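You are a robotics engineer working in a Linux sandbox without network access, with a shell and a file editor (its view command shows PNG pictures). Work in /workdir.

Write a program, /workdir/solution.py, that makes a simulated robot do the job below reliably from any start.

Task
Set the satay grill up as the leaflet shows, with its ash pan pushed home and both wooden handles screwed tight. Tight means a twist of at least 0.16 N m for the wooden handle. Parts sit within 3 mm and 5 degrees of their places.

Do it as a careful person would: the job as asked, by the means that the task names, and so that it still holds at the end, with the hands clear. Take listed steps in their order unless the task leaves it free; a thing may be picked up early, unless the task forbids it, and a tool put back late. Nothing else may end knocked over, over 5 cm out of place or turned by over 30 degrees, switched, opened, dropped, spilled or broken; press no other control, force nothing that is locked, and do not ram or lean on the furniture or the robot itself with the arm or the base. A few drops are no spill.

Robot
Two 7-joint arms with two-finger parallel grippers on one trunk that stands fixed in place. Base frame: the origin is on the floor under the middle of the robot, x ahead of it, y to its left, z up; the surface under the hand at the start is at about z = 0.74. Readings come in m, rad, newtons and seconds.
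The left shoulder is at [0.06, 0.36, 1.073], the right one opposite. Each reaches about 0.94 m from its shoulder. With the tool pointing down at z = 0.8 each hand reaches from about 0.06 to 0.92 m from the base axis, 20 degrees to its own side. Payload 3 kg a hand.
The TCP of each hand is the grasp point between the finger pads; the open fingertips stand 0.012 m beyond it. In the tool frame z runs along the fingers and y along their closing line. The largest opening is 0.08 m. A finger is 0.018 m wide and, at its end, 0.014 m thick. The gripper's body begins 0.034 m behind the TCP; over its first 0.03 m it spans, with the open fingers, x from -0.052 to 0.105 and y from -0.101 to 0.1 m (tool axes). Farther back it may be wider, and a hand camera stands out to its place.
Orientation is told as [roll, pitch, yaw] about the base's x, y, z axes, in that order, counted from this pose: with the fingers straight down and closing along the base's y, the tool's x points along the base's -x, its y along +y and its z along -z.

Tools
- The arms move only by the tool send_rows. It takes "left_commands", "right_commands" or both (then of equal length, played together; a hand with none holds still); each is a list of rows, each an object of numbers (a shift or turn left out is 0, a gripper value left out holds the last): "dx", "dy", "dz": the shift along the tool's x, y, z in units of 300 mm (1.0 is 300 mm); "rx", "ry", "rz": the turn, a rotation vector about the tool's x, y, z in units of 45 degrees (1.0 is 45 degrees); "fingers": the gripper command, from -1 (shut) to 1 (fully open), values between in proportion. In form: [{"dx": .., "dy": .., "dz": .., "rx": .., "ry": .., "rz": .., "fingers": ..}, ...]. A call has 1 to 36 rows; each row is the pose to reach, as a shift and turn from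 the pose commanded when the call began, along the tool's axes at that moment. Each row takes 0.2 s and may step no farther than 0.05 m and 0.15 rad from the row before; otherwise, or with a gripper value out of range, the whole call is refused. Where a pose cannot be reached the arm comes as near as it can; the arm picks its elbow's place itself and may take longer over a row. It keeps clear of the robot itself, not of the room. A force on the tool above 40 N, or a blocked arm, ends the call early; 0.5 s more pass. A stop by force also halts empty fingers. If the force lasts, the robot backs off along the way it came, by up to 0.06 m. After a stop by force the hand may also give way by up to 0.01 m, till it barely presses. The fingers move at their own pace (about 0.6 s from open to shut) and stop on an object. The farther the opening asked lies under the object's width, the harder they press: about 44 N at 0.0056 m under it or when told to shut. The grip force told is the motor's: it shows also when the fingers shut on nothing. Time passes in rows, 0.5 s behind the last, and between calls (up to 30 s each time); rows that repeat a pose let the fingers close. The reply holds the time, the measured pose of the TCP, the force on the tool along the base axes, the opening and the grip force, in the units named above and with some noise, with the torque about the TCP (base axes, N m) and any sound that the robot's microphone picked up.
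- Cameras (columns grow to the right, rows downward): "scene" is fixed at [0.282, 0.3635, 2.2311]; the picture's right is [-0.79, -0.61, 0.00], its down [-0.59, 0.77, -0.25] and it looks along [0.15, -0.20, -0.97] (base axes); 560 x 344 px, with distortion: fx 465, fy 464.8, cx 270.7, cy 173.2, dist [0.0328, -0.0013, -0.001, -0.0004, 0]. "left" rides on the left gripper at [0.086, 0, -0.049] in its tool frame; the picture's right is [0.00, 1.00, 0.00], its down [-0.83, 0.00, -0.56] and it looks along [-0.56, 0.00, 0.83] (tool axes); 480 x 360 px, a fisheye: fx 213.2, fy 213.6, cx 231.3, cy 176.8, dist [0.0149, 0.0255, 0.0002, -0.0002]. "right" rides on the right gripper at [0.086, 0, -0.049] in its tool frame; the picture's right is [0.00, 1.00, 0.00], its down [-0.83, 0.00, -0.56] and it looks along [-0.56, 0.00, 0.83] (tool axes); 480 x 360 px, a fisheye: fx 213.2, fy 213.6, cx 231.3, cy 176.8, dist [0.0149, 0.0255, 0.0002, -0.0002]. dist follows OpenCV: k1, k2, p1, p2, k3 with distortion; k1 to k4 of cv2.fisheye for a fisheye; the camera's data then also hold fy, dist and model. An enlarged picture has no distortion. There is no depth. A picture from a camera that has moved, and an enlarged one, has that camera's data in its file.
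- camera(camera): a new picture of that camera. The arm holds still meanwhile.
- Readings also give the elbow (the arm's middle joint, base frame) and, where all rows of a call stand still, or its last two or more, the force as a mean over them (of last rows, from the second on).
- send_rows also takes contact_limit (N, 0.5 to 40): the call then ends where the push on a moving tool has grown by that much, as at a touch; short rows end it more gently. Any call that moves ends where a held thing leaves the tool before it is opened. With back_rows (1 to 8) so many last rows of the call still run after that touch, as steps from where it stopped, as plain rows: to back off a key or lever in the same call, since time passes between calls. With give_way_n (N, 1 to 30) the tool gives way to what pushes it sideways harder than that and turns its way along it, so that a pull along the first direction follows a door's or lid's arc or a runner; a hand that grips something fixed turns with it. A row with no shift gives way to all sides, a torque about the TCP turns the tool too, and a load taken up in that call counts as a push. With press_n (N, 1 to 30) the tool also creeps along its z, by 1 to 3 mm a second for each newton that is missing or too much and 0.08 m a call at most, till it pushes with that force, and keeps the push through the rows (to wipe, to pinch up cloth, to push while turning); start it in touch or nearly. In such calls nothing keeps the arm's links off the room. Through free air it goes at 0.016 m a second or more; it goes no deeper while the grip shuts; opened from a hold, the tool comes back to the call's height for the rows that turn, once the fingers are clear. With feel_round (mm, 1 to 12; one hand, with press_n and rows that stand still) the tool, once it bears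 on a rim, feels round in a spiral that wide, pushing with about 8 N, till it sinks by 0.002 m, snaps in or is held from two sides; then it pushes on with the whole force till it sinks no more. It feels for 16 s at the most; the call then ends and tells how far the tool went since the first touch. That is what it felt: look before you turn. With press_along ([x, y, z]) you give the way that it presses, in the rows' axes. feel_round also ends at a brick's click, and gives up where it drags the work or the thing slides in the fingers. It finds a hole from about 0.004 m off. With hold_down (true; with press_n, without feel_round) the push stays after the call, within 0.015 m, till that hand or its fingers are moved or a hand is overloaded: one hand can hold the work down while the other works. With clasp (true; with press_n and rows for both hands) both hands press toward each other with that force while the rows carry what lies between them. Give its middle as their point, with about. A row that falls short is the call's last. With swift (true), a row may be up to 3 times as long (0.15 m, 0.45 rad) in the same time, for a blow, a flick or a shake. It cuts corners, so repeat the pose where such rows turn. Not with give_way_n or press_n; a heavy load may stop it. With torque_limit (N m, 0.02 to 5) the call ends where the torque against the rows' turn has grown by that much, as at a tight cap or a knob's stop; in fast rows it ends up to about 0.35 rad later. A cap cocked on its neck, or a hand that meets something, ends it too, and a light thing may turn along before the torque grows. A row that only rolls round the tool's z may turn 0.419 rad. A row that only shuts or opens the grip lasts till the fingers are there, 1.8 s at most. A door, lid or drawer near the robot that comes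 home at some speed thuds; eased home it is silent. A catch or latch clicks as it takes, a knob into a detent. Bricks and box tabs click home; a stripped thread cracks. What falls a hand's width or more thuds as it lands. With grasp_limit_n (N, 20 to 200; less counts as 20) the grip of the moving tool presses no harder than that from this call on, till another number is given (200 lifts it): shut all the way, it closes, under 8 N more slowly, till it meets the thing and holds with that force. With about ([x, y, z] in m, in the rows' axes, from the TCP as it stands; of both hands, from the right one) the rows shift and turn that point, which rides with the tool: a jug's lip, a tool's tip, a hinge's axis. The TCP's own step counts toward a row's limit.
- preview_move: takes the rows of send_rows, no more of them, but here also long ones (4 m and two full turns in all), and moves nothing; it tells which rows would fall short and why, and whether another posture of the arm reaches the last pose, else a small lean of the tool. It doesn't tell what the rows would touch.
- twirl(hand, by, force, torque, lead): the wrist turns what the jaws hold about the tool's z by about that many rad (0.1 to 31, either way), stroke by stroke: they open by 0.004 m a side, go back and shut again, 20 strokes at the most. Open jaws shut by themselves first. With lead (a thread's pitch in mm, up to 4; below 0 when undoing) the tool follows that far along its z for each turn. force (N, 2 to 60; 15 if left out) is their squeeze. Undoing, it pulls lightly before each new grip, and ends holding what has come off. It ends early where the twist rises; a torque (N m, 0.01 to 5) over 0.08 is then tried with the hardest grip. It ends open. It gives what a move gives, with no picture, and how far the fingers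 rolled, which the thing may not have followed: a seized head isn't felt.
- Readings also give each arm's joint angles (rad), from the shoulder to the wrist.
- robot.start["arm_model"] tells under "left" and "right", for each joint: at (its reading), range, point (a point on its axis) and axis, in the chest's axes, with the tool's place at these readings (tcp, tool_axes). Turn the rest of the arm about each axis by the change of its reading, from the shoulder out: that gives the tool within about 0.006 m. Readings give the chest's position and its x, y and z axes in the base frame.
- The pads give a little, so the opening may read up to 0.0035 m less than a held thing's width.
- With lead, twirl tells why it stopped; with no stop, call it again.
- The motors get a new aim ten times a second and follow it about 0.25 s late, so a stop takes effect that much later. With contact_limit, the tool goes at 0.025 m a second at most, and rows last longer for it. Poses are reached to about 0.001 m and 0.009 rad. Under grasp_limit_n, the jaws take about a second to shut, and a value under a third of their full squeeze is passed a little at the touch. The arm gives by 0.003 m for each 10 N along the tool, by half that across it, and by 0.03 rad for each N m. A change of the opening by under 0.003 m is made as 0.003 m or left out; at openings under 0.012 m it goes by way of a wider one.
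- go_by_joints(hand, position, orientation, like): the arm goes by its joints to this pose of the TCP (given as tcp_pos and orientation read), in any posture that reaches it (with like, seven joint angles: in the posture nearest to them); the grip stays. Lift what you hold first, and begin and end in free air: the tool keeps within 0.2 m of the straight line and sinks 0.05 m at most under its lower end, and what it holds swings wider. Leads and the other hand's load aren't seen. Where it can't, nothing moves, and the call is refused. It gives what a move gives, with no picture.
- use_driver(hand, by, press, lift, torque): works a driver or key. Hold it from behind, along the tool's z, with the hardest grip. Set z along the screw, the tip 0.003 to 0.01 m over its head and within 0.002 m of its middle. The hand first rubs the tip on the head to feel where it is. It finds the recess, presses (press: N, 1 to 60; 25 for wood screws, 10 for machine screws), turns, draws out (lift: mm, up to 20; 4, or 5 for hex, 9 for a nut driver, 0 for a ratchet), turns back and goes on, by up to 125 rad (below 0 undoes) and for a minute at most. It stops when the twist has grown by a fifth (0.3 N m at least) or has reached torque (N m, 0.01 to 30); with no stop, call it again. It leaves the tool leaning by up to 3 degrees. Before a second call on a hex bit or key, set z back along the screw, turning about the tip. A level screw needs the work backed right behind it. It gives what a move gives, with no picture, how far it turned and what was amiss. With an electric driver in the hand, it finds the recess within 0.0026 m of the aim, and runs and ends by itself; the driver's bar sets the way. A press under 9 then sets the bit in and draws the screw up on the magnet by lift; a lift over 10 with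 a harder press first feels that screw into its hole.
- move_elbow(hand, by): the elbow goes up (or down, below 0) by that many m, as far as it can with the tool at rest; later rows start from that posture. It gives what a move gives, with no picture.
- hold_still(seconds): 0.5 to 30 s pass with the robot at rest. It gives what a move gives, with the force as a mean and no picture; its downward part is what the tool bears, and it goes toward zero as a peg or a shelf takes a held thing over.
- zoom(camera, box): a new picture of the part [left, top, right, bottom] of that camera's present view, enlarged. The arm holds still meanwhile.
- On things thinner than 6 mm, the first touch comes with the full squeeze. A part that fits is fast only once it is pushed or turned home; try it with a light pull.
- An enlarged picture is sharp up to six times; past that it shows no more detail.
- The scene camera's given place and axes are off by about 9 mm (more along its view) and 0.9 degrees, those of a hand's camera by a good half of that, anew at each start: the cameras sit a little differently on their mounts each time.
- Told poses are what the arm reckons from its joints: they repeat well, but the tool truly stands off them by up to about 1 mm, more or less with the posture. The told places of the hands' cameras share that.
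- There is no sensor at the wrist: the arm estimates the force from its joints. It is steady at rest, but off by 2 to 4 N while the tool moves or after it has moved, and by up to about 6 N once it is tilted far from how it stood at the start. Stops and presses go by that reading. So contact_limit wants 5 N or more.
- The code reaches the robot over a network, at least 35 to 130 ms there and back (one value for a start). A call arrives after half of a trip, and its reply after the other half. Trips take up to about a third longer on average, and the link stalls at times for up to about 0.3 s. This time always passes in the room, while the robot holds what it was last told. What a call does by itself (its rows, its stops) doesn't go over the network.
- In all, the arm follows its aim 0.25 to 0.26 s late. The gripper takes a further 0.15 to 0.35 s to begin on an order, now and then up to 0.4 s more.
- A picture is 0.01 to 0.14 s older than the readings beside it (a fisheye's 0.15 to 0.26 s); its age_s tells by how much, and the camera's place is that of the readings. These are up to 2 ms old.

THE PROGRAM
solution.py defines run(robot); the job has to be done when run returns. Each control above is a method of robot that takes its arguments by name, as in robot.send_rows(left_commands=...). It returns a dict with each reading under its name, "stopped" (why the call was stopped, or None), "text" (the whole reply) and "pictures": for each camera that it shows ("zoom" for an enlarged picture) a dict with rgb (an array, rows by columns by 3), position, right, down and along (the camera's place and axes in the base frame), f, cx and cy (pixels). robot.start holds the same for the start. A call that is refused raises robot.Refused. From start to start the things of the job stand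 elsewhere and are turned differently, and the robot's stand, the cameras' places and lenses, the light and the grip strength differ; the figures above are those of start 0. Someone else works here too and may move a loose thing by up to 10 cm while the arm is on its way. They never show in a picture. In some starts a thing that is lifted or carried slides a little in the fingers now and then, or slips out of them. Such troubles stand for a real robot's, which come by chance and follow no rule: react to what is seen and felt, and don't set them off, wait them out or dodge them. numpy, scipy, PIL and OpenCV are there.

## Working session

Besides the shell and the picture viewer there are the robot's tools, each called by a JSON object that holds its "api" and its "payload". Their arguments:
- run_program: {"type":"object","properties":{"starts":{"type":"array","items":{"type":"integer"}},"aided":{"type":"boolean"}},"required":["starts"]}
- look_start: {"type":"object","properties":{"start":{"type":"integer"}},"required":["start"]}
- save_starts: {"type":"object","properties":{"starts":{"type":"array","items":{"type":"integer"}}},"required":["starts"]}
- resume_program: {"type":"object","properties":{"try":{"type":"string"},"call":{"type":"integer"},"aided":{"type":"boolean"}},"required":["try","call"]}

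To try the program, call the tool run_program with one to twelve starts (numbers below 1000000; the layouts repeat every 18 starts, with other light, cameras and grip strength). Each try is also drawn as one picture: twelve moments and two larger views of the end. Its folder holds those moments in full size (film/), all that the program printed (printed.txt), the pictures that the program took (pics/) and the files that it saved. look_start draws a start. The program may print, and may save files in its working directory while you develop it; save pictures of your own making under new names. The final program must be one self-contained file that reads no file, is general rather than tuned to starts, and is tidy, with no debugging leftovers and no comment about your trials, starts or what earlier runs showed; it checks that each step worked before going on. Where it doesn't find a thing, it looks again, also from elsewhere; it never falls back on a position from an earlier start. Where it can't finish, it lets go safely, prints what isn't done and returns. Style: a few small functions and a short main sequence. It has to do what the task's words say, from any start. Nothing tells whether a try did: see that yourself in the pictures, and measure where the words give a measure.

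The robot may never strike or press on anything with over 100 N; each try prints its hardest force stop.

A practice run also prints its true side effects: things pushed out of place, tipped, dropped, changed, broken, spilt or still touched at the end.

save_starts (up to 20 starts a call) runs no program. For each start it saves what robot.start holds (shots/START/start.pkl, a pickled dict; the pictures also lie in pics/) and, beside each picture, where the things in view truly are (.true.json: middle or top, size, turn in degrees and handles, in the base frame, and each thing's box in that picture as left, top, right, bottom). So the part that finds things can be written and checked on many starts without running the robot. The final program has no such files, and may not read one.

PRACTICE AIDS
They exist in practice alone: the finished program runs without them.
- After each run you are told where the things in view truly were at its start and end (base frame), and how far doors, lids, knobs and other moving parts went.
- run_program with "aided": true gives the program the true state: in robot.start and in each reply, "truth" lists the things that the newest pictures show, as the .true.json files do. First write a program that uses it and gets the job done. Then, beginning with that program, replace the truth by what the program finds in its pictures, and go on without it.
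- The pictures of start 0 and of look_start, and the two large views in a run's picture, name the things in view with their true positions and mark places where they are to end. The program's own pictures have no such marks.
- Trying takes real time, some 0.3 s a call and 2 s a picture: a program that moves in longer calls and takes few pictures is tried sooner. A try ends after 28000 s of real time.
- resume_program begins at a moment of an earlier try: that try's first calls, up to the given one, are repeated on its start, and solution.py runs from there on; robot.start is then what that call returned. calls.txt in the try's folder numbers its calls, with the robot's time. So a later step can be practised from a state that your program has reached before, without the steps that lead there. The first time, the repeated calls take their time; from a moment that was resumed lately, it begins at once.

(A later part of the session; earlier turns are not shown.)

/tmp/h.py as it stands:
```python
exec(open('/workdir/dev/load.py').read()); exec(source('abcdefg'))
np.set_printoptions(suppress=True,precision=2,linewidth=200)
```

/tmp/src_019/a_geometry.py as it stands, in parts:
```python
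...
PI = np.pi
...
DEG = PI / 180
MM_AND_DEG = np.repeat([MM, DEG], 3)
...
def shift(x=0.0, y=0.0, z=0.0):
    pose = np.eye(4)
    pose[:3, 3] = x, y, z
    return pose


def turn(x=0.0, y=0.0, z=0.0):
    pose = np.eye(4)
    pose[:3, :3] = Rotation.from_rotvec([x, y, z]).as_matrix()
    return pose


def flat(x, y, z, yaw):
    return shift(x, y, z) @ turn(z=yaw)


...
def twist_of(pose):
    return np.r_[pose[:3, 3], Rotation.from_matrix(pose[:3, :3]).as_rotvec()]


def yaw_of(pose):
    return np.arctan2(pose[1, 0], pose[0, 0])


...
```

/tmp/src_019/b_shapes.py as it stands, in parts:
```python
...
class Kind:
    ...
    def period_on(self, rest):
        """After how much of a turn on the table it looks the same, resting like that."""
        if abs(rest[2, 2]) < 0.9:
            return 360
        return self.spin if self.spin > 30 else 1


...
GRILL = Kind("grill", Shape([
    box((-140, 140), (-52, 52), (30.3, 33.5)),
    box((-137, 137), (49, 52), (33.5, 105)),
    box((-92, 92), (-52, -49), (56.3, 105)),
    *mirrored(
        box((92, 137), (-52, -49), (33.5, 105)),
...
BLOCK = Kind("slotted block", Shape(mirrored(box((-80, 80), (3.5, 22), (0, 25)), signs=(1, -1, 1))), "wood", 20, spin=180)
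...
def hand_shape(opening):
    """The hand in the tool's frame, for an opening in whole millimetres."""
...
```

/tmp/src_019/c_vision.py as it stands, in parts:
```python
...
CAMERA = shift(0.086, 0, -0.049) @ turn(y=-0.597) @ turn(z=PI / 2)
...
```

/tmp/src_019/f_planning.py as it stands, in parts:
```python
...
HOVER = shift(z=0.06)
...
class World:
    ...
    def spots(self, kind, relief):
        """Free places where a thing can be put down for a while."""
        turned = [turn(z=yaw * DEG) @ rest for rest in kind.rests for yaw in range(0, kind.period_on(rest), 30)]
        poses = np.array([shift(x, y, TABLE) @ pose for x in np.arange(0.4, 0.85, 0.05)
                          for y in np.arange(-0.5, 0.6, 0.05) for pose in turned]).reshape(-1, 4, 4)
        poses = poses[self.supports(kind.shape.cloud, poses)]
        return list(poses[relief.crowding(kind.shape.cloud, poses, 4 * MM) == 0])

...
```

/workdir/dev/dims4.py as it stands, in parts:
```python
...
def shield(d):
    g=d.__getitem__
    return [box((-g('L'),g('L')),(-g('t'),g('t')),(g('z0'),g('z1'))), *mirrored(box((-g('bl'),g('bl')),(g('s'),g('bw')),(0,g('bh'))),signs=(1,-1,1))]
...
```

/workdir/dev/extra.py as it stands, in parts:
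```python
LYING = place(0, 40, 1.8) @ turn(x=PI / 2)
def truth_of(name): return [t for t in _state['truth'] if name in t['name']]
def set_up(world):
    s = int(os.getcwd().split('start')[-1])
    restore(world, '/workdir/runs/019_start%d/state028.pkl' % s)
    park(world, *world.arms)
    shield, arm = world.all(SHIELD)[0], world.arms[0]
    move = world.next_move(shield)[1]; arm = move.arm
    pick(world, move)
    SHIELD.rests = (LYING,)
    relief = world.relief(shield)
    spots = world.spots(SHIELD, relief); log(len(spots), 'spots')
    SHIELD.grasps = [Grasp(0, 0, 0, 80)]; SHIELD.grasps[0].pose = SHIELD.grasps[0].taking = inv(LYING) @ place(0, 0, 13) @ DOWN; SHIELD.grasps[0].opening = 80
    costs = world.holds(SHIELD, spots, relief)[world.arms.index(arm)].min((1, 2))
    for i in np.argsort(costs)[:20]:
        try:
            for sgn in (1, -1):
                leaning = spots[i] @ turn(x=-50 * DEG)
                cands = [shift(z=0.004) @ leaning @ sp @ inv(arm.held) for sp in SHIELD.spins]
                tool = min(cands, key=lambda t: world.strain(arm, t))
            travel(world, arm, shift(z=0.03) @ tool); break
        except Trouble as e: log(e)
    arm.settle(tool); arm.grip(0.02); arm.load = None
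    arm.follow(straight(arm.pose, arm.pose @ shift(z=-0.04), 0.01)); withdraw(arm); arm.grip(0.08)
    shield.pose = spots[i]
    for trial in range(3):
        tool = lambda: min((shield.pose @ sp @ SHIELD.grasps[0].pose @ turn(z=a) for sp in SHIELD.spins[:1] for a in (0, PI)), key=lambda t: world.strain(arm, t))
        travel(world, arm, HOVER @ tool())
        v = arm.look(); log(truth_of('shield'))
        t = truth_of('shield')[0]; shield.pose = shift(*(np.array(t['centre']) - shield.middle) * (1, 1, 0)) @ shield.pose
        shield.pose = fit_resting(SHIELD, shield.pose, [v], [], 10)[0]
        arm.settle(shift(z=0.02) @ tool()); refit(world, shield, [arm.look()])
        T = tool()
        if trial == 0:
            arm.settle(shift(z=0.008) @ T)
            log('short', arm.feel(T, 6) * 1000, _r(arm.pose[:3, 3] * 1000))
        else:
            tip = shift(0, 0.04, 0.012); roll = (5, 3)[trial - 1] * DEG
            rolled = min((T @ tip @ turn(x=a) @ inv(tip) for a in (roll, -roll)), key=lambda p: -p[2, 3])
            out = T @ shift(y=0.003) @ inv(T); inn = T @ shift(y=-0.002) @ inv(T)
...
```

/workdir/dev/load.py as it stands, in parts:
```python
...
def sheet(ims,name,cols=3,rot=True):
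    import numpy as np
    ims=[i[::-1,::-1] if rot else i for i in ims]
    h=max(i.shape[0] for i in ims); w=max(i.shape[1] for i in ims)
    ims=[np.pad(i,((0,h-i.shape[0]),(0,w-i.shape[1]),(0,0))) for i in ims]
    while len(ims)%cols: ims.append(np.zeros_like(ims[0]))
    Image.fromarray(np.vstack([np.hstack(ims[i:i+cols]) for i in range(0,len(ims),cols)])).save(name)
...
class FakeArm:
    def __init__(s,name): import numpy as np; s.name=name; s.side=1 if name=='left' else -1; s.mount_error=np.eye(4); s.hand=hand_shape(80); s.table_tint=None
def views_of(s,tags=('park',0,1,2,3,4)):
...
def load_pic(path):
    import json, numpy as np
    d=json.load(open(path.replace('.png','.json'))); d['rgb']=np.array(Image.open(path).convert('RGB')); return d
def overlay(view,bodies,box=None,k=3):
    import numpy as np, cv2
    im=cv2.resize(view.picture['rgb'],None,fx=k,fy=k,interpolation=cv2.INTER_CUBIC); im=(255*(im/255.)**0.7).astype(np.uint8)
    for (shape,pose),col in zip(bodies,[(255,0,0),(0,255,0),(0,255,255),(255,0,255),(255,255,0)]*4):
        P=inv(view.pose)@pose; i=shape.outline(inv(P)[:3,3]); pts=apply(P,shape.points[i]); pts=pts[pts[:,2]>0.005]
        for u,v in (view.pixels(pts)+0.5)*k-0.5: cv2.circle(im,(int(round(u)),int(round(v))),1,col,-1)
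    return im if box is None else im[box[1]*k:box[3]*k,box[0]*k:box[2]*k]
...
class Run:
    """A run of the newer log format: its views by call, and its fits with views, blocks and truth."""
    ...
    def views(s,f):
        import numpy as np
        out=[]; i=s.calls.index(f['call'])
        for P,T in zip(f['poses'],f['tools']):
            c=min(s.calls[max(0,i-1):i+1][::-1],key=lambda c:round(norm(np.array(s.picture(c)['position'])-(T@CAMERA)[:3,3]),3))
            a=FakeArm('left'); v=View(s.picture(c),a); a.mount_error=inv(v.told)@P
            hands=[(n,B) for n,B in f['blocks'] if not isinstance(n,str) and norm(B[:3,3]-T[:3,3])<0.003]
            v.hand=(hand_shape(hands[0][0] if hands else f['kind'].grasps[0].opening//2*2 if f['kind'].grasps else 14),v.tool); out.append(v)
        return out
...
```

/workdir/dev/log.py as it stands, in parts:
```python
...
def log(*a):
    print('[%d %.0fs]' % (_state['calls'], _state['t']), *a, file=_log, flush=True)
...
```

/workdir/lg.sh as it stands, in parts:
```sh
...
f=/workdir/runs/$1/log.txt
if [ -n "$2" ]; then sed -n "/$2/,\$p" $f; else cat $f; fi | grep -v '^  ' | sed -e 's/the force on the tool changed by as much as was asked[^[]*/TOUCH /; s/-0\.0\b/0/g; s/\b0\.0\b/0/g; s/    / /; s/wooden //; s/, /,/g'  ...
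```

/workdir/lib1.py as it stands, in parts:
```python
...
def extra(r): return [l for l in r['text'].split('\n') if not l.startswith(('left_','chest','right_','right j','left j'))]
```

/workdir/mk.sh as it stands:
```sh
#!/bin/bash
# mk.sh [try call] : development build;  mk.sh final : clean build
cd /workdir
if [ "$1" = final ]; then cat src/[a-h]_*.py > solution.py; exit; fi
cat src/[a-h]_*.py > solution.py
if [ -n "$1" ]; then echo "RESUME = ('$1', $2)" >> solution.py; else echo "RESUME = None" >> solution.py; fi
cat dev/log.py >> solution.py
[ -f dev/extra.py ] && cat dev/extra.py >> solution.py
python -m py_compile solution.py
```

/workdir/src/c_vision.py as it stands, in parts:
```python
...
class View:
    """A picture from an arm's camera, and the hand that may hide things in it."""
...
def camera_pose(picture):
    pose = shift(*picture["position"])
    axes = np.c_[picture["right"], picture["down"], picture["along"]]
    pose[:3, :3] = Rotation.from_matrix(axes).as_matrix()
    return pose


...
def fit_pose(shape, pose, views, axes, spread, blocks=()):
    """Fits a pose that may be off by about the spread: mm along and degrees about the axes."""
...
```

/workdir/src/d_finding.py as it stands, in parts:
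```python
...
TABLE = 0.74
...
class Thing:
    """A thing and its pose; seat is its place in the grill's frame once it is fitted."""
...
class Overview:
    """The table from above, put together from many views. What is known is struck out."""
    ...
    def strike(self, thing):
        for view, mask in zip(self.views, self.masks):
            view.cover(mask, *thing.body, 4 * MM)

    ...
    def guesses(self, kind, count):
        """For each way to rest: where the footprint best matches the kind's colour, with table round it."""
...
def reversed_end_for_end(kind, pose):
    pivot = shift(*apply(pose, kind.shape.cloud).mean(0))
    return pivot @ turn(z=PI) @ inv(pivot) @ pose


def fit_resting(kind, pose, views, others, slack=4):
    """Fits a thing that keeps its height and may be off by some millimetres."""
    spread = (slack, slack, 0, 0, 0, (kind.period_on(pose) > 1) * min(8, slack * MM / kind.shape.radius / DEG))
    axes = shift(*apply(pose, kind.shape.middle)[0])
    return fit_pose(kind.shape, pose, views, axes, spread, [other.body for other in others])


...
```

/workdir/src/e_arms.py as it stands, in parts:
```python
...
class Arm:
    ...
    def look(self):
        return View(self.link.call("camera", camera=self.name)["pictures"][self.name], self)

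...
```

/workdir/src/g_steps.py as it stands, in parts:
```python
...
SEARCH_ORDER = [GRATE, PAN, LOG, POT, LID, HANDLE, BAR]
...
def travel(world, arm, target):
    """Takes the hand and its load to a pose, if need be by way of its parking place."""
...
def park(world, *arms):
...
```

```bash
cd /workdir && for s in 66 69 62; do echo == $s; cat runs/021_start$s/log.txt | sed "s/, /,/g; s/-0\.0\b/0/g; s/\.0\b//g; s/'name': 'wind shield',//; s/'size[^]]*\],//; s/'box.*//; s/the force on the tool changed by as much as was asked[^[]*/TOUCH /" | cut -c1-190; done
```

```text
== 66
[0 0s] START 18:38:15 vm 2 /workdir/runs/021_start66
[2 8s] PICK wind shield left grasp [7] from [0.525,0.583,0.748] to [0.76,0.173,0.816] seat dq [[0.9,-0.8],[0.9,-0.8]]
[5 13s]    fit refit wind shield q 0.76 chg [0.2,0.1,0,0,0,0.1] err [-1.5,0,0] tilt 0/0 yaw -20/-19.7
[7 15s]    fit refit wind shield q 0.81 chg [0.1,0,0,0,0,0] err [-1.3,0,0] tilt 0/0 yaw -20/-19.7
[11 21s]    fit refit_load wind shield q 0.85 chg [0,0.2,-0.4,0,0.5,0] err [-1.4,0.1,1.1] tilt 0/0.5 yaw -20/-20
[11 21s]    fit wide wind shield q 0.88 chg [-0.1,0.3,-1.4,0,1.1,0] err [-1.6,0.3,2.1] tilt 0/1.1 yaw -20/-20
[11 21s] 15 spots
[11 21s] the left hand has no clear way
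[11 21s] the left hand has no clear way
[11 21s] the left hand has no clear way
[11 21s] the left hand has no clear way
[11 21s] the left hand has no clear way
[11 21s] the left hand has no clear way
[11 21s] the left hand has no clear way
[11 21s] the left hand has no clear way
[11 21s] the left hand has no clear way
[11 21s] the left hand has no clear way
[11 21s] the left hand has no clear way
[11 21s] the left hand has no clear way
[11 21s] the left hand has no clear way
[11 21s] the left hand has no clear way
[11 21s] the left hand has no clear way
[12 35s]    send_rows {'contact_limit': 15} stopped in row 20 (left hand): TOUCH [([1.5,7.9,-0.6],0.0101)]
[12 35s] LET_GO
[14 39s]    fit refit_load wind shield q 0.75 chg [0,-0.2,-0.1,-0.1,0.1,0] err [5,-2.5,0.3] tilt 8/0.6 yaw -22/-21.7
[14 39s]    fit wide wind shield q 0.84 chg [-0.6,0,-2.6,0,5.3,0.1] err [3.2,-1.6,3] tilt 8/5.7 yaw -22/-21.7
[16 43s]    send_rows {'contact_limit': 10} stopped in row 8 (left hand): TOUCH [([0.4,1.3,-1.7],0.004)]
[22 54s] Traceback (most recent call last):
  File "solution.py",line 1579,in run
    try: _run(robot)
         ~~~~^^^^^^^
  File "solution.py",line 1492,in run
    return set_up(world)
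  File "solution.py",line 1591,in set_up
    move = world.next_move(shield)[1]; arm = move.arm
                                             ^^^^^^^^
AttributeError: 'NoneType' object has no attribute 'arm'

[22 54s] END 18:40:37 cpu 3
== 69
[0 0s] START 18:38:14 vm 2 /workdir/runs/021_start69
[2 8s] PICK wind shield left grasp [6] from [0.714,0.548,0.748] to [0.798,0.103,0.816] seat dq [[0.8,-0.8],[0.7,-0.6]]
[5 13s]    fit refit wind shield q 0.95 chg [0.1,0.1,0,0,0,0.1] err [0.1,0,0] tilt 0/0 yaw -13/-13.2
[7 15s]    fit refit wind shield q 0.90 chg [0,-0.2,0,0,0,-0.2] err [0.1,-0.2,0] tilt 0/0 yaw -13/-13.3
[11 20s]    fit refit_load wind shield q 0.92 chg [-0.3,-0.1,-0.5,0,0.6,0.1] err [-0.1,-0.4,0.3] tilt 0/0.3 yaw -13/-13.5
[11 20s]    fit wide wind shield q 0.91 chg [-0.5,-0.1,-0.4,0,0.9,0] err [0,-0.5,0.3] tilt 0/0.5 yaw -13/-13.5
[11 20s] 0 spots
[11 20s] Traceback (most recent call last):
  File "solution.py",line 1579,in run
    try: _run(robot)
         ~~~~^^^^^^^
  File "solution.py",line 1492,in run
    return set_up(world)
  File "solution.py",line 1597,in set_up
    costs = world.holds(SHIELD,spots,relief)[world.arms.index(arm)].min((1,2))
            ~~~~~~~~~~~^^^^^^^^^^^^^^^^^^^^^^^
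  File "solution.py",line 922,in holds
    hand,tools = hand_shape(grasp.opening),np.array(poses)[:,None] @ kind.spins @ (grasp.taking if taking else grasp.pose)
                                             ~~~~~~~~~~~~~~~~~~~~~~~~~^~~~~~~~~~~~
ValueError: matmul: Input operand 1 has a mismatch in its core dimension 0,with gufunc signature (n?,k),(k,m?)->(n?,m?) (size 4 is different from 1)

[11 20s] END 18:38:54 cpu 1
== 62
[0 0s] START 18:38:14 vm 2 /workdir/runs/021_start62
[2 8s] PICK wind shield left grasp [7] from [0.714,0.605,0.748] to [0.645,0.169,0.816] seat dq [[0.6,-0.6],[0.5,-0.5]]
[5 13s]    fit refit wind shield q 0.95 chg [-0.1,0.2,0,0,0,0.1] err [-1.3,0.6,0] tilt 0/0 yaw -17/-16.4
[7 15s]    fit refit wind shield q 0.95 chg [-0.1,-0.3,0,0,0,0] err [-1.4,0.3,0] tilt 0/0 yaw -17/-16.5
[11 21s]    fit refit_load wind shield q 0.96 chg [0,-0.3,-0.5,0,0.4,-0.2] err [-1.7,0.4,0.8] tilt 0/0.2 yaw -16/-16.4
[11 21s]    fit wide wind shield q 0.97 chg [-0.1,-0.4,-1.9,0,0.4,-0.2] err [-1.6,0.4,2.2] tilt 0/0.2 yaw -16/-16.3
[11 21s] 8 spots
[11 21s] the left hand has no clear way
[11 21s] the left hand has no clear way
[11 21s] the left hand has no clear way
[11 21s] the left hand has no clear way
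[11 21s] the left hand has no clear way
[11 21s] the left hand has no clear way
[18 39s] LET_GO
[23 50s] Traceback (most recent call last):
  File "solution.py",line 1579,in run
    try: _run(robot)
         ~~~~^^^^^^^
  File "solution.py",line 1492,in run
    return set_up(world)
  File "solution.py",line 1591,in set_up
    move = world.next_move(shield)[1]; arm = move.arm
                                             ^^^^^^^^
AttributeError: 'NoneType' object has no attribute 'arm'

[23 50s] END 18:40:01 cpu 2
```

```bash
cd /workdir && python - <<'EOF'
s=open('dev/extra.py').read()
s=s.replace("    shield.pose = spots[i]\n","    shield.pose = spots[i]; park(world, arm); arm = world.arms[1]\n")
s=s.replace("        except Trouble as e: log(e)\n","        except Trouble as e: pass\n    else: return\n")
s=s.replace("def set_up(world):","def set_up(world):\n    try: probe(world)\n    except Trouble as e: log(e)\ndef probe(world):")
s=s.replace("        travel(world, arm, HOVER @ tool())\n        v = arm.look(); log(truth_of('shield'))\n        t = truth_of('shield')[0]; shield.pose = shift(*(np.array(t['centre']) - shield.middle) * (1, 1, 0)) @ shield.pose\n",
"        v = arm.look(); log(truth_of('shield'))\n        t = truth_of('shield')[0]; shield.pose = flat(*t['centre'][:2], TABLE, t['yaw'] * DEG) @ LYING\n        travel(world, arm, HOVER @ tool()); v = arm.look()\n")
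open('dev/extra.py','w').write(s)
EOF
./mk.sh
```

```text
(no output)
```

{"api": "run_program", "payload": {"starts": [62], "aided": true}}

```text
start 62: the program ran to its end; ended at 109 s after 71 calls; force stops 1, the hardest at 40 N; side effects: none; picture: runs/022_start62/film.png
truly, at the start (base frame, m): satay grill middle [0.73, 0.164, 0.798], turned 87.0 degrees; ash pan middle [0.507, 0.142, 0.752], turned -92.0 degrees; fire grate middle [0.634, 0.467, 0.757], turned 0.0 degrees; charcoal log middle [0.48, 0.313, 0.757], turned 120.0 degrees; skewer bar middle [0.642, -0.113, 0.749], turned 2.0 degrees; charcoal log middle [0.567, 0.341, 0.757], turned -95.0 degrees; skewer bar middle [0.77, -0.306, 0.749], turned 106.0 degrees; wind shield middle [0.715, 0.605, 0.788], turned -17.0 degrees; basting pot middle [0.562, -0.013, 0.764], turned 14.0 degrees; basting pot lid middle [0.496, -0.244, 0.755], turned -1.0 degrees; wooden handle middle [0.669, -0.202, 0.756], turned 149.0 degrees; wooden handle middle [0.582, -0.214, 0.756], turned 38.0 degrees
truly, at the end (base frame, m): satay grill middle [0.73, 0.164, 0.798], turned 87.0 degrees; ash pan middle [0.507, 0.142, 0.752], turned -92.0 degrees; fire grate middle [0.634, 0.467, 0.757], turned 0.0 degrees; charcoal log middle [0.48, 0.313, 0.757], turned 120.0 degrees; skewer bar middle [0.642, -0.113, 0.749], turned 2.0 degrees; charcoal log middle [0.567, 0.341, 0.757], turned -95.0 degrees; skewer bar middle [0.77, -0.306, 0.749], turned 106.0 degrees; wind shield middle [0.643, -0.426, 0.742], turned -151.0 degrees; basting pot middle [0.562, -0.013, 0.764], turned 14.0 degrees; basting pot lid middle [0.496, -0.244, 0.755], turned -1.0 degrees; wooden handle middle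 [0.669, -0.202, 0.756], turned 149.0 degrees; wooden handle middle [0.582, -0.214, 0.756], turned 38.0 degrees; slotted block middle [0.715, 0.605, 0.753], turned -107.0 degrees; satay tray middle [0.97, -0.3, 0.751], turned -93.0 degrees
```

```bash
cd /workdir && for s in 62; do echo == $s; cat runs/022_start$s/log.txt | sed "s/, /,/g; s/-0\.0\b/0/g; s/\.0\b//g; s/'name': 'wind shield',//; s/'size[^]]*\],//; s/'box.*//; s/the force on the tool changed by as much as was asked[^[]*/TOUCH /" | cut -c1-190 | tail -n +7; done
```

```text
== 62
[13 23s] 8 spots
[24 51s] [{'centre': [0.604,-0.358,0.742],'yaw': -150,'tilt': 90,'foot_top_z': [0.74,0.744]}]
[26 55s]    fit probe wind shield q 0.84 chg [0.6,1.1,0,0,0,-0.1] err [0.6,1.1,-0.2] tilt 90/90 yaw -150/-150.1
[28 58s]    fit refit wind shield q 0.88 chg [0.4,0.6,0,0,0,0] err [1,1.6,-0.2] tilt 90/90 yaw -150/-150.1
[31 61s]    send_rows {'contact_limit': 6} stopped in row 3 (right hand): TOUCH [([-1.3,-0.6,0.7],0.0799)]
[31 61s] short 3.3220324351339765 [606,-357,756.1]
[33 63s] GRIP 0 23.4
[35 65s] LIFTED 0 [{'centre': [0.602,-0.355,0.742],'yaw': -150,'tilt': 90,'foot_top_z': [0.74,0.744]}]
[38 68s] [{'centre': [0.602,-0.355,0.742],'yaw': -150,'tilt': 90,'foot_top_z': [0.74,0.744]}]
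[40 71s]    fit probe wind shield q 0.82 chg [-0.1,0.8,0,0,0,0.4] err [-0.1,0.8,-0.2] tilt 90/90 yaw -150/-149.6
[42 73s]    fit refit wind shield q 0.86 chg [0.8,0.6,0,0,0,0] err [0.6,1.4,-0.2] tilt 90/90 yaw -150/-149.6
[46 78s] short 0.21510451715561074
[47 79s] short 0.4231342530692368
[48 82s] left (np.float64(0.0026285949981515954),np.float64(0.012454795424202263)) [-2.4,1.9,5.8]
[50 83s]    send_rows {} stopped in row 1 (right hand): the force on the tool passed its limit at 40 N (the reading stops so far: 1,the hardest at 40 N [([-0.9,-0.2,-1.4],0.0185)]
[50 83s] GRIP 0.0185 2.6
[51 85s]    send_rows {}  stops so far: 1,the hardest at 40 N [([-0.2,-0.1,-2.8],0.0322)]
[52 85s] LIFTED 0.0322 [{'centre': [0.623,-0.39,0.742],'yaw': -151,'tilt': 90,'foot_top_z': [0.74,0.744]}]
[53 87s]    send_rows {}  stops so far: 1,the hardest at 40 N [([-0.1,0,-2.7],0.0799)]
[54 89s]    send_rows {}  stops so far: 1,the hardest at 40 N [([0.2,-1.2,-1.7],0.0799)]
[55 89s] [{'centre': [0.623,-0.39,0.742],'yaw': -151,'tilt': 90,'foot_top_z': [0.74,0.744]}]
[56 91s]    send_rows {}  stops so far: 1,the hardest at 40 N [([-0.6,0.8,0.2],0.0799)]
[57 91s]    fit probe wind shield q 0.83 chg [-0.7,0.8,0,0,0,-0.3] err [-0.7,0.8,-0.2] tilt 90/90 yaw -151/-151.3
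[58 94s]    send_rows {'contact_limit': 15}  stops so far: 1,the hardest at 40 N [([0.2,1,-0.1],0.0799)]
[59 95s]    send_rows {'contact_limit': 15}  stops so far: 1,the hardest at 40 N [([-0.6,1.5,-1.2],0.0799)]
[60 96s]    send_rows {'contact_limit': 15}  stops so far: 1,the hardest at 40 N [([0.3,-0.2,0.3],0.0799)]
[61 96s]    fit refit wind shield q 0.86 chg [0.6,0.6,0,0,0,0] err [-0.1,1.3,-0.2] tilt 90/90 yaw -151/-151.3
[62 97s]    send_rows {'contact_limit': 15}  stops so far: 1,the hardest at 40 N [([0.6,-0.4,1],0.0799)]
[63 99s]    send_rows {'contact_limit': 6}  stops so far: 1,the hardest at 40 N [([-0.3,-0.7,1.9],0.0799)]
[63 99s] short 0.31076427985600036
[64 100s]    send_rows {'contact_limit': 12}  stops so far: 1,the hardest at 40 N [([-0.6,1.6,1],0.0799)]
[64 100s] short 0.6162749738627588
[65 102s]    send_rows {'contact_limit': 10}  stops so far: 1,the hardest at 40 N [([-1.3,1.2,6],0.0799)]
[65 102s] left (np.float64(0.0026228752027632994),np.float64(0.013300221912516117)) [-1.3,1.2,6]
[67 104s]    send_rows {}  stops so far: 1,the hardest at 40 N [([0.9,1.4,5.9],0)]
[67 104s] GRIP 0 21.1
[68 106s]    send_rows {}  stops so far: 1,the hardest at 40 N [([-0.5,-0.6,-1],0)]
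[69 106s] LIFTED 0 [{'centre': [0.643,-0.426,0.742],'yaw': -151,'tilt': 90,'foot_top_z': [0.74,0.744]}]
[70 107s]    send_rows {}  stops so far: 1,the hardest at 40 N [([-0.7,-0.6,-1],0.0799)]
[71 109s]    send_rows {}  stops so far: 1,the hardest at 40 N [([1,-0.1,-0.6],0.0799)]
[71 109s] END 18:46:36 cpu 3
```

```bash
cd /workdir && rm dev/extra.py && python - <<'EOF'
s=open('dev/load.py').read()
s=s.replace("s.mount_error=np.eye(4); s.hand=hand_shape(80); s.table_tint=None","s.mount_error=np.eye(4); s.hand=hand_shape(80); s.table_tint=None; s.mount=shift(0.086,0,-0.049)@turn(y=-0.597)@turn(z=PI/2); s.pose=np.eye(4)")
s+='''
def fake_view(pic,arm):
    arm.pose=camera_pose(pic)@inv(arm.mount); return View(pic,arm)
def survey_at(run,call):
    """The 12 views of the survey that begins after that call, and the last state before it."""
    import os
    R=Run(run); A={n:FakeArm(n) for n in('left','right')}; S=sorted(glob.glob(R.d+'/state*.pkl'),key=lambda p:int(p.split('state')[-1][:-4]))
    before=[p for p in S if int(p.split('state')[-1][:-4])<=call] or S[:1]; st=pickle.load(open(before[-1],'rb'))
    for n,(m,t) in zip(A,st['arms']): A[n].mount_error=m; A[n].table_tint=t
    i=[c>call for c in R.calls].index(True)
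    V=[fake_view(load_pic(p),A[p.split('_')[-1][:-4]]) for p in R.pics[i:i+12]]
    return V,[Thing(R.K[n],p,None if k is None else R.K[n].seats[k]) for n,p,k in st['things']]
'''
s=s.replace("(T@CAMERA)","(T@FakeArm('left').mount)").replace("v.hand=(hand_shape(hands[0][0] if hands else f['kind'].grasps[0].opening//2*2 if f['kind'].grasps else 14),v.tool)","v.hand=(hand_shape(hands[0][0] if hands else f['kind'].grasps[0].opening//2*2 if f['kind'].grasps else 14),T)")
open('dev/load.py','w').write(s)
EOF
cat > /tmp/f1.py <<'EOF'
exec(open('/tmp/h.py').read())
T={}
for run in sorted(glob.glob('runs/01[89]_*'))[int(sys.argv[1])::2]:
    V,things=survey_at(run[5:],0); O=Overview(V); known=things[:1]; O.strike(known[0]); out=[]
    for kind in [k for k in SEARCH_ORDER for _ in k.seats]+[BLOCK]:
        found=[]
        for pose,score in O.guesses(kind,3):
            for guess in (pose,reversed_end_for_end(kind,pose))[:1+(kind.period_on(pose)==360)]:
                f,q=fit_resting(kind,guess,V,known); found.append((q*score**.5,q,f))
        r,q,f=max(found,key=lambda i:i[0]); known.append(Thing(kind,f)); O.strike(known[-1]); out.append('%s %.0f/%.0f'%(kind.name.split()[-1][:3],q*100,r*100))
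    print(run[-2:],*out,flush=True)
EOF
export OMP_NUM_THREADS=1 OPENBLAS_NUM_THREADS=1; python /tmp/f1.py 0 > /tmp/a1.txt 2>&1 & python /tmp/f1.py 1 > /tmp/a2.txt 2>&1; wait; cat /tmp/a1.txt /tmp/a2.txt
```

```text
37 gra 87/77 pan 81/78 log 84/66 log 79/65 pot 88/67 lid 85/69 han 89/81 han 89/81 bar 85/79 bar 84/76 blo 65/33
41 gra 83/75 pan 76/72 log 87/74 log 82/70 pot 88/68 lid 80/66 han 90/85 han 89/83 bar 82/77 bar 81/76 blo 62/30
43 gra 85/77 pan 81/78 log 85/71 log 78/65 pot 89/69 lid 83/68 han 88/83 han 86/79 bar 87/80 bar 85/77 blo 68/38
54 gra 84/76 pan 80/77 log 80/68 log 78/68 pot 87/69 lid 84/68 han 94/86 han 95/87 bar 87/82 bar 79/72 blo 71/42
57 gra 73/64 pan 72/68 log 71/59 log 69/58 pot 83/64 lid 78/64 han 87/81 han 84/75 bar 78/75 bar 72/68 blo 59/30
64 gra 79/70 pan 75/71 log 84/69 log 77/66 pot 84/68 lid 81/65 han 91/82 han 87/80 bar 70/65 bar 69/64 blo 57/27
66 gra 82/74 pan 84/81 log 82/69 log 79/67 pot 91/62 lid 84/67 han 92/85 han 89/82 bar 88/80 bar 82/74 blo 70/48
68 gra 90/81 pan 87/83 log 82/69 log 76/65 pot 90/66 lid 83/65 han 91/83 han 88/80 bar 88/79 bar 83/76 blo 62/26
70 gra 82/66 pan 78/75 log 80/63 log 75/58 pot 83/58 lid 83/66 han 91/85 han 86/79 bar 82/76 bar 80/74 blo 61/36
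40 gra 80/73 pan 80/77 log 87/72 log 80/66 pot 89/69 lid 79/63 han 88/83 han 85/80 bar 78/72 bar 83/72 blo 66/42
42 gra 88/81 pan 81/78 log 84/73 log 82/72 pot 89/67 lid 86/72 han 93/86 han 90/84 bar 87/82 bar 84/80 blo 71/30
45 gra 83/71 pan 77/71 log 82/70 log 73/62 pot 84/60 lid 84/68 han 92/83 han 87/80 bar 83/78 bar 75/73 blo 63/32
56 gra 79/70 pan 69/64 log 84/70 log 79/65 pot 87/68 lid 78/65 han 92/85 han 87/80 bar 78/74 bar 74/70 blo 63/33
62 gra 84/76 pan 84/81 log 85/72 log 83/68 pot 88/67 lid 84/65 han 94/87 han 95/87 bar 83/77 bar 86/76 blo 68/43
65 gra 85/74 pan 84/81 log 85/73 log 81/69 pot 90/72 lid 86/68 han 93/85 han 87/80 bar 83/77 bar 82/77 blo 75/51
67 gra 86/79 pan 80/76 log 88/78 log 84/72 pot 91/66 lid 86/70 han 94/87 han 94/86 bar 87/81 bar 84/77 blo 74/46
69 gra 81/73 pan 78/74 log 80/67 log 76/63 pot 85/67 lid 83/67 han 92/83 han 84/75 bar 84/80 bar 74/67 blo 68/45
71 gra 76/69 pan 82/78 log 81/69 log 76/66 pot 87/67 lid 86/71 han 87/83 han 89/83 bar 88/82 bar 88/78 blo 70/48
```

```bash
cd /workdir && cat > /tmp/f2.py <<'EOF'
exec(open('/tmp/h.py').read())
V,things=survey_at('019_start64',274); O=Overview(V)
for g,s in O.guesses(GRILL,5):
    f,q=fit_resting(GRILL,g,V,[]); print(g[:2,3],round(yaw_of(g)/DEG),s,f[:2,3],yaw_of(f)/DEG,q)
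G=flat(0.683,-0.004,TABLE,10*DEG)@shift(y=0.0295); f,q=fit_resting(GRILL,G,V,[]); print(f[:2,3],yaw_of(f)/DEG,q)
f2,q=fit_pose(GRILL.shape,G,V,G,(4,4,4,2,2,2)); print(twist_of(inv(G)@f2)/MM_AND_DEG,q)
sheet([overlay(V[i],[(GRILL.shape,f)],None,1) for i in (0,2,3,6,8,9)],'pics/a.png',3)
EOF
python /tmp/f2.py
```

```text
[1.16 0.38] -90 0.49221373 [1.15 0.37] -92.99160431649274 0.15433864596104074
[1.16 0.17] -93 0.48938942 [1.17 0.17] -94.161506014392 0.1677273932643861
[1.04 0.07] 171 0.4803244 [1.05 0.06] 170.20012349705596 0.20745831742395315
[1.17 0.36] -90 0.4734944 [1.16 0.35] -88.86136012708394 0.15529125557507772
[1.16 0.4 ] -90 0.47175816 [1.16 0.4 ] -89.07253737541646 0.12809139784946236
[0.68 0.02] 10.20020395933414 0.6791572986926472
[-1.01 -0.8  -0.17 -0.28  0.17  0.2 ] 0.6809734144512043
```

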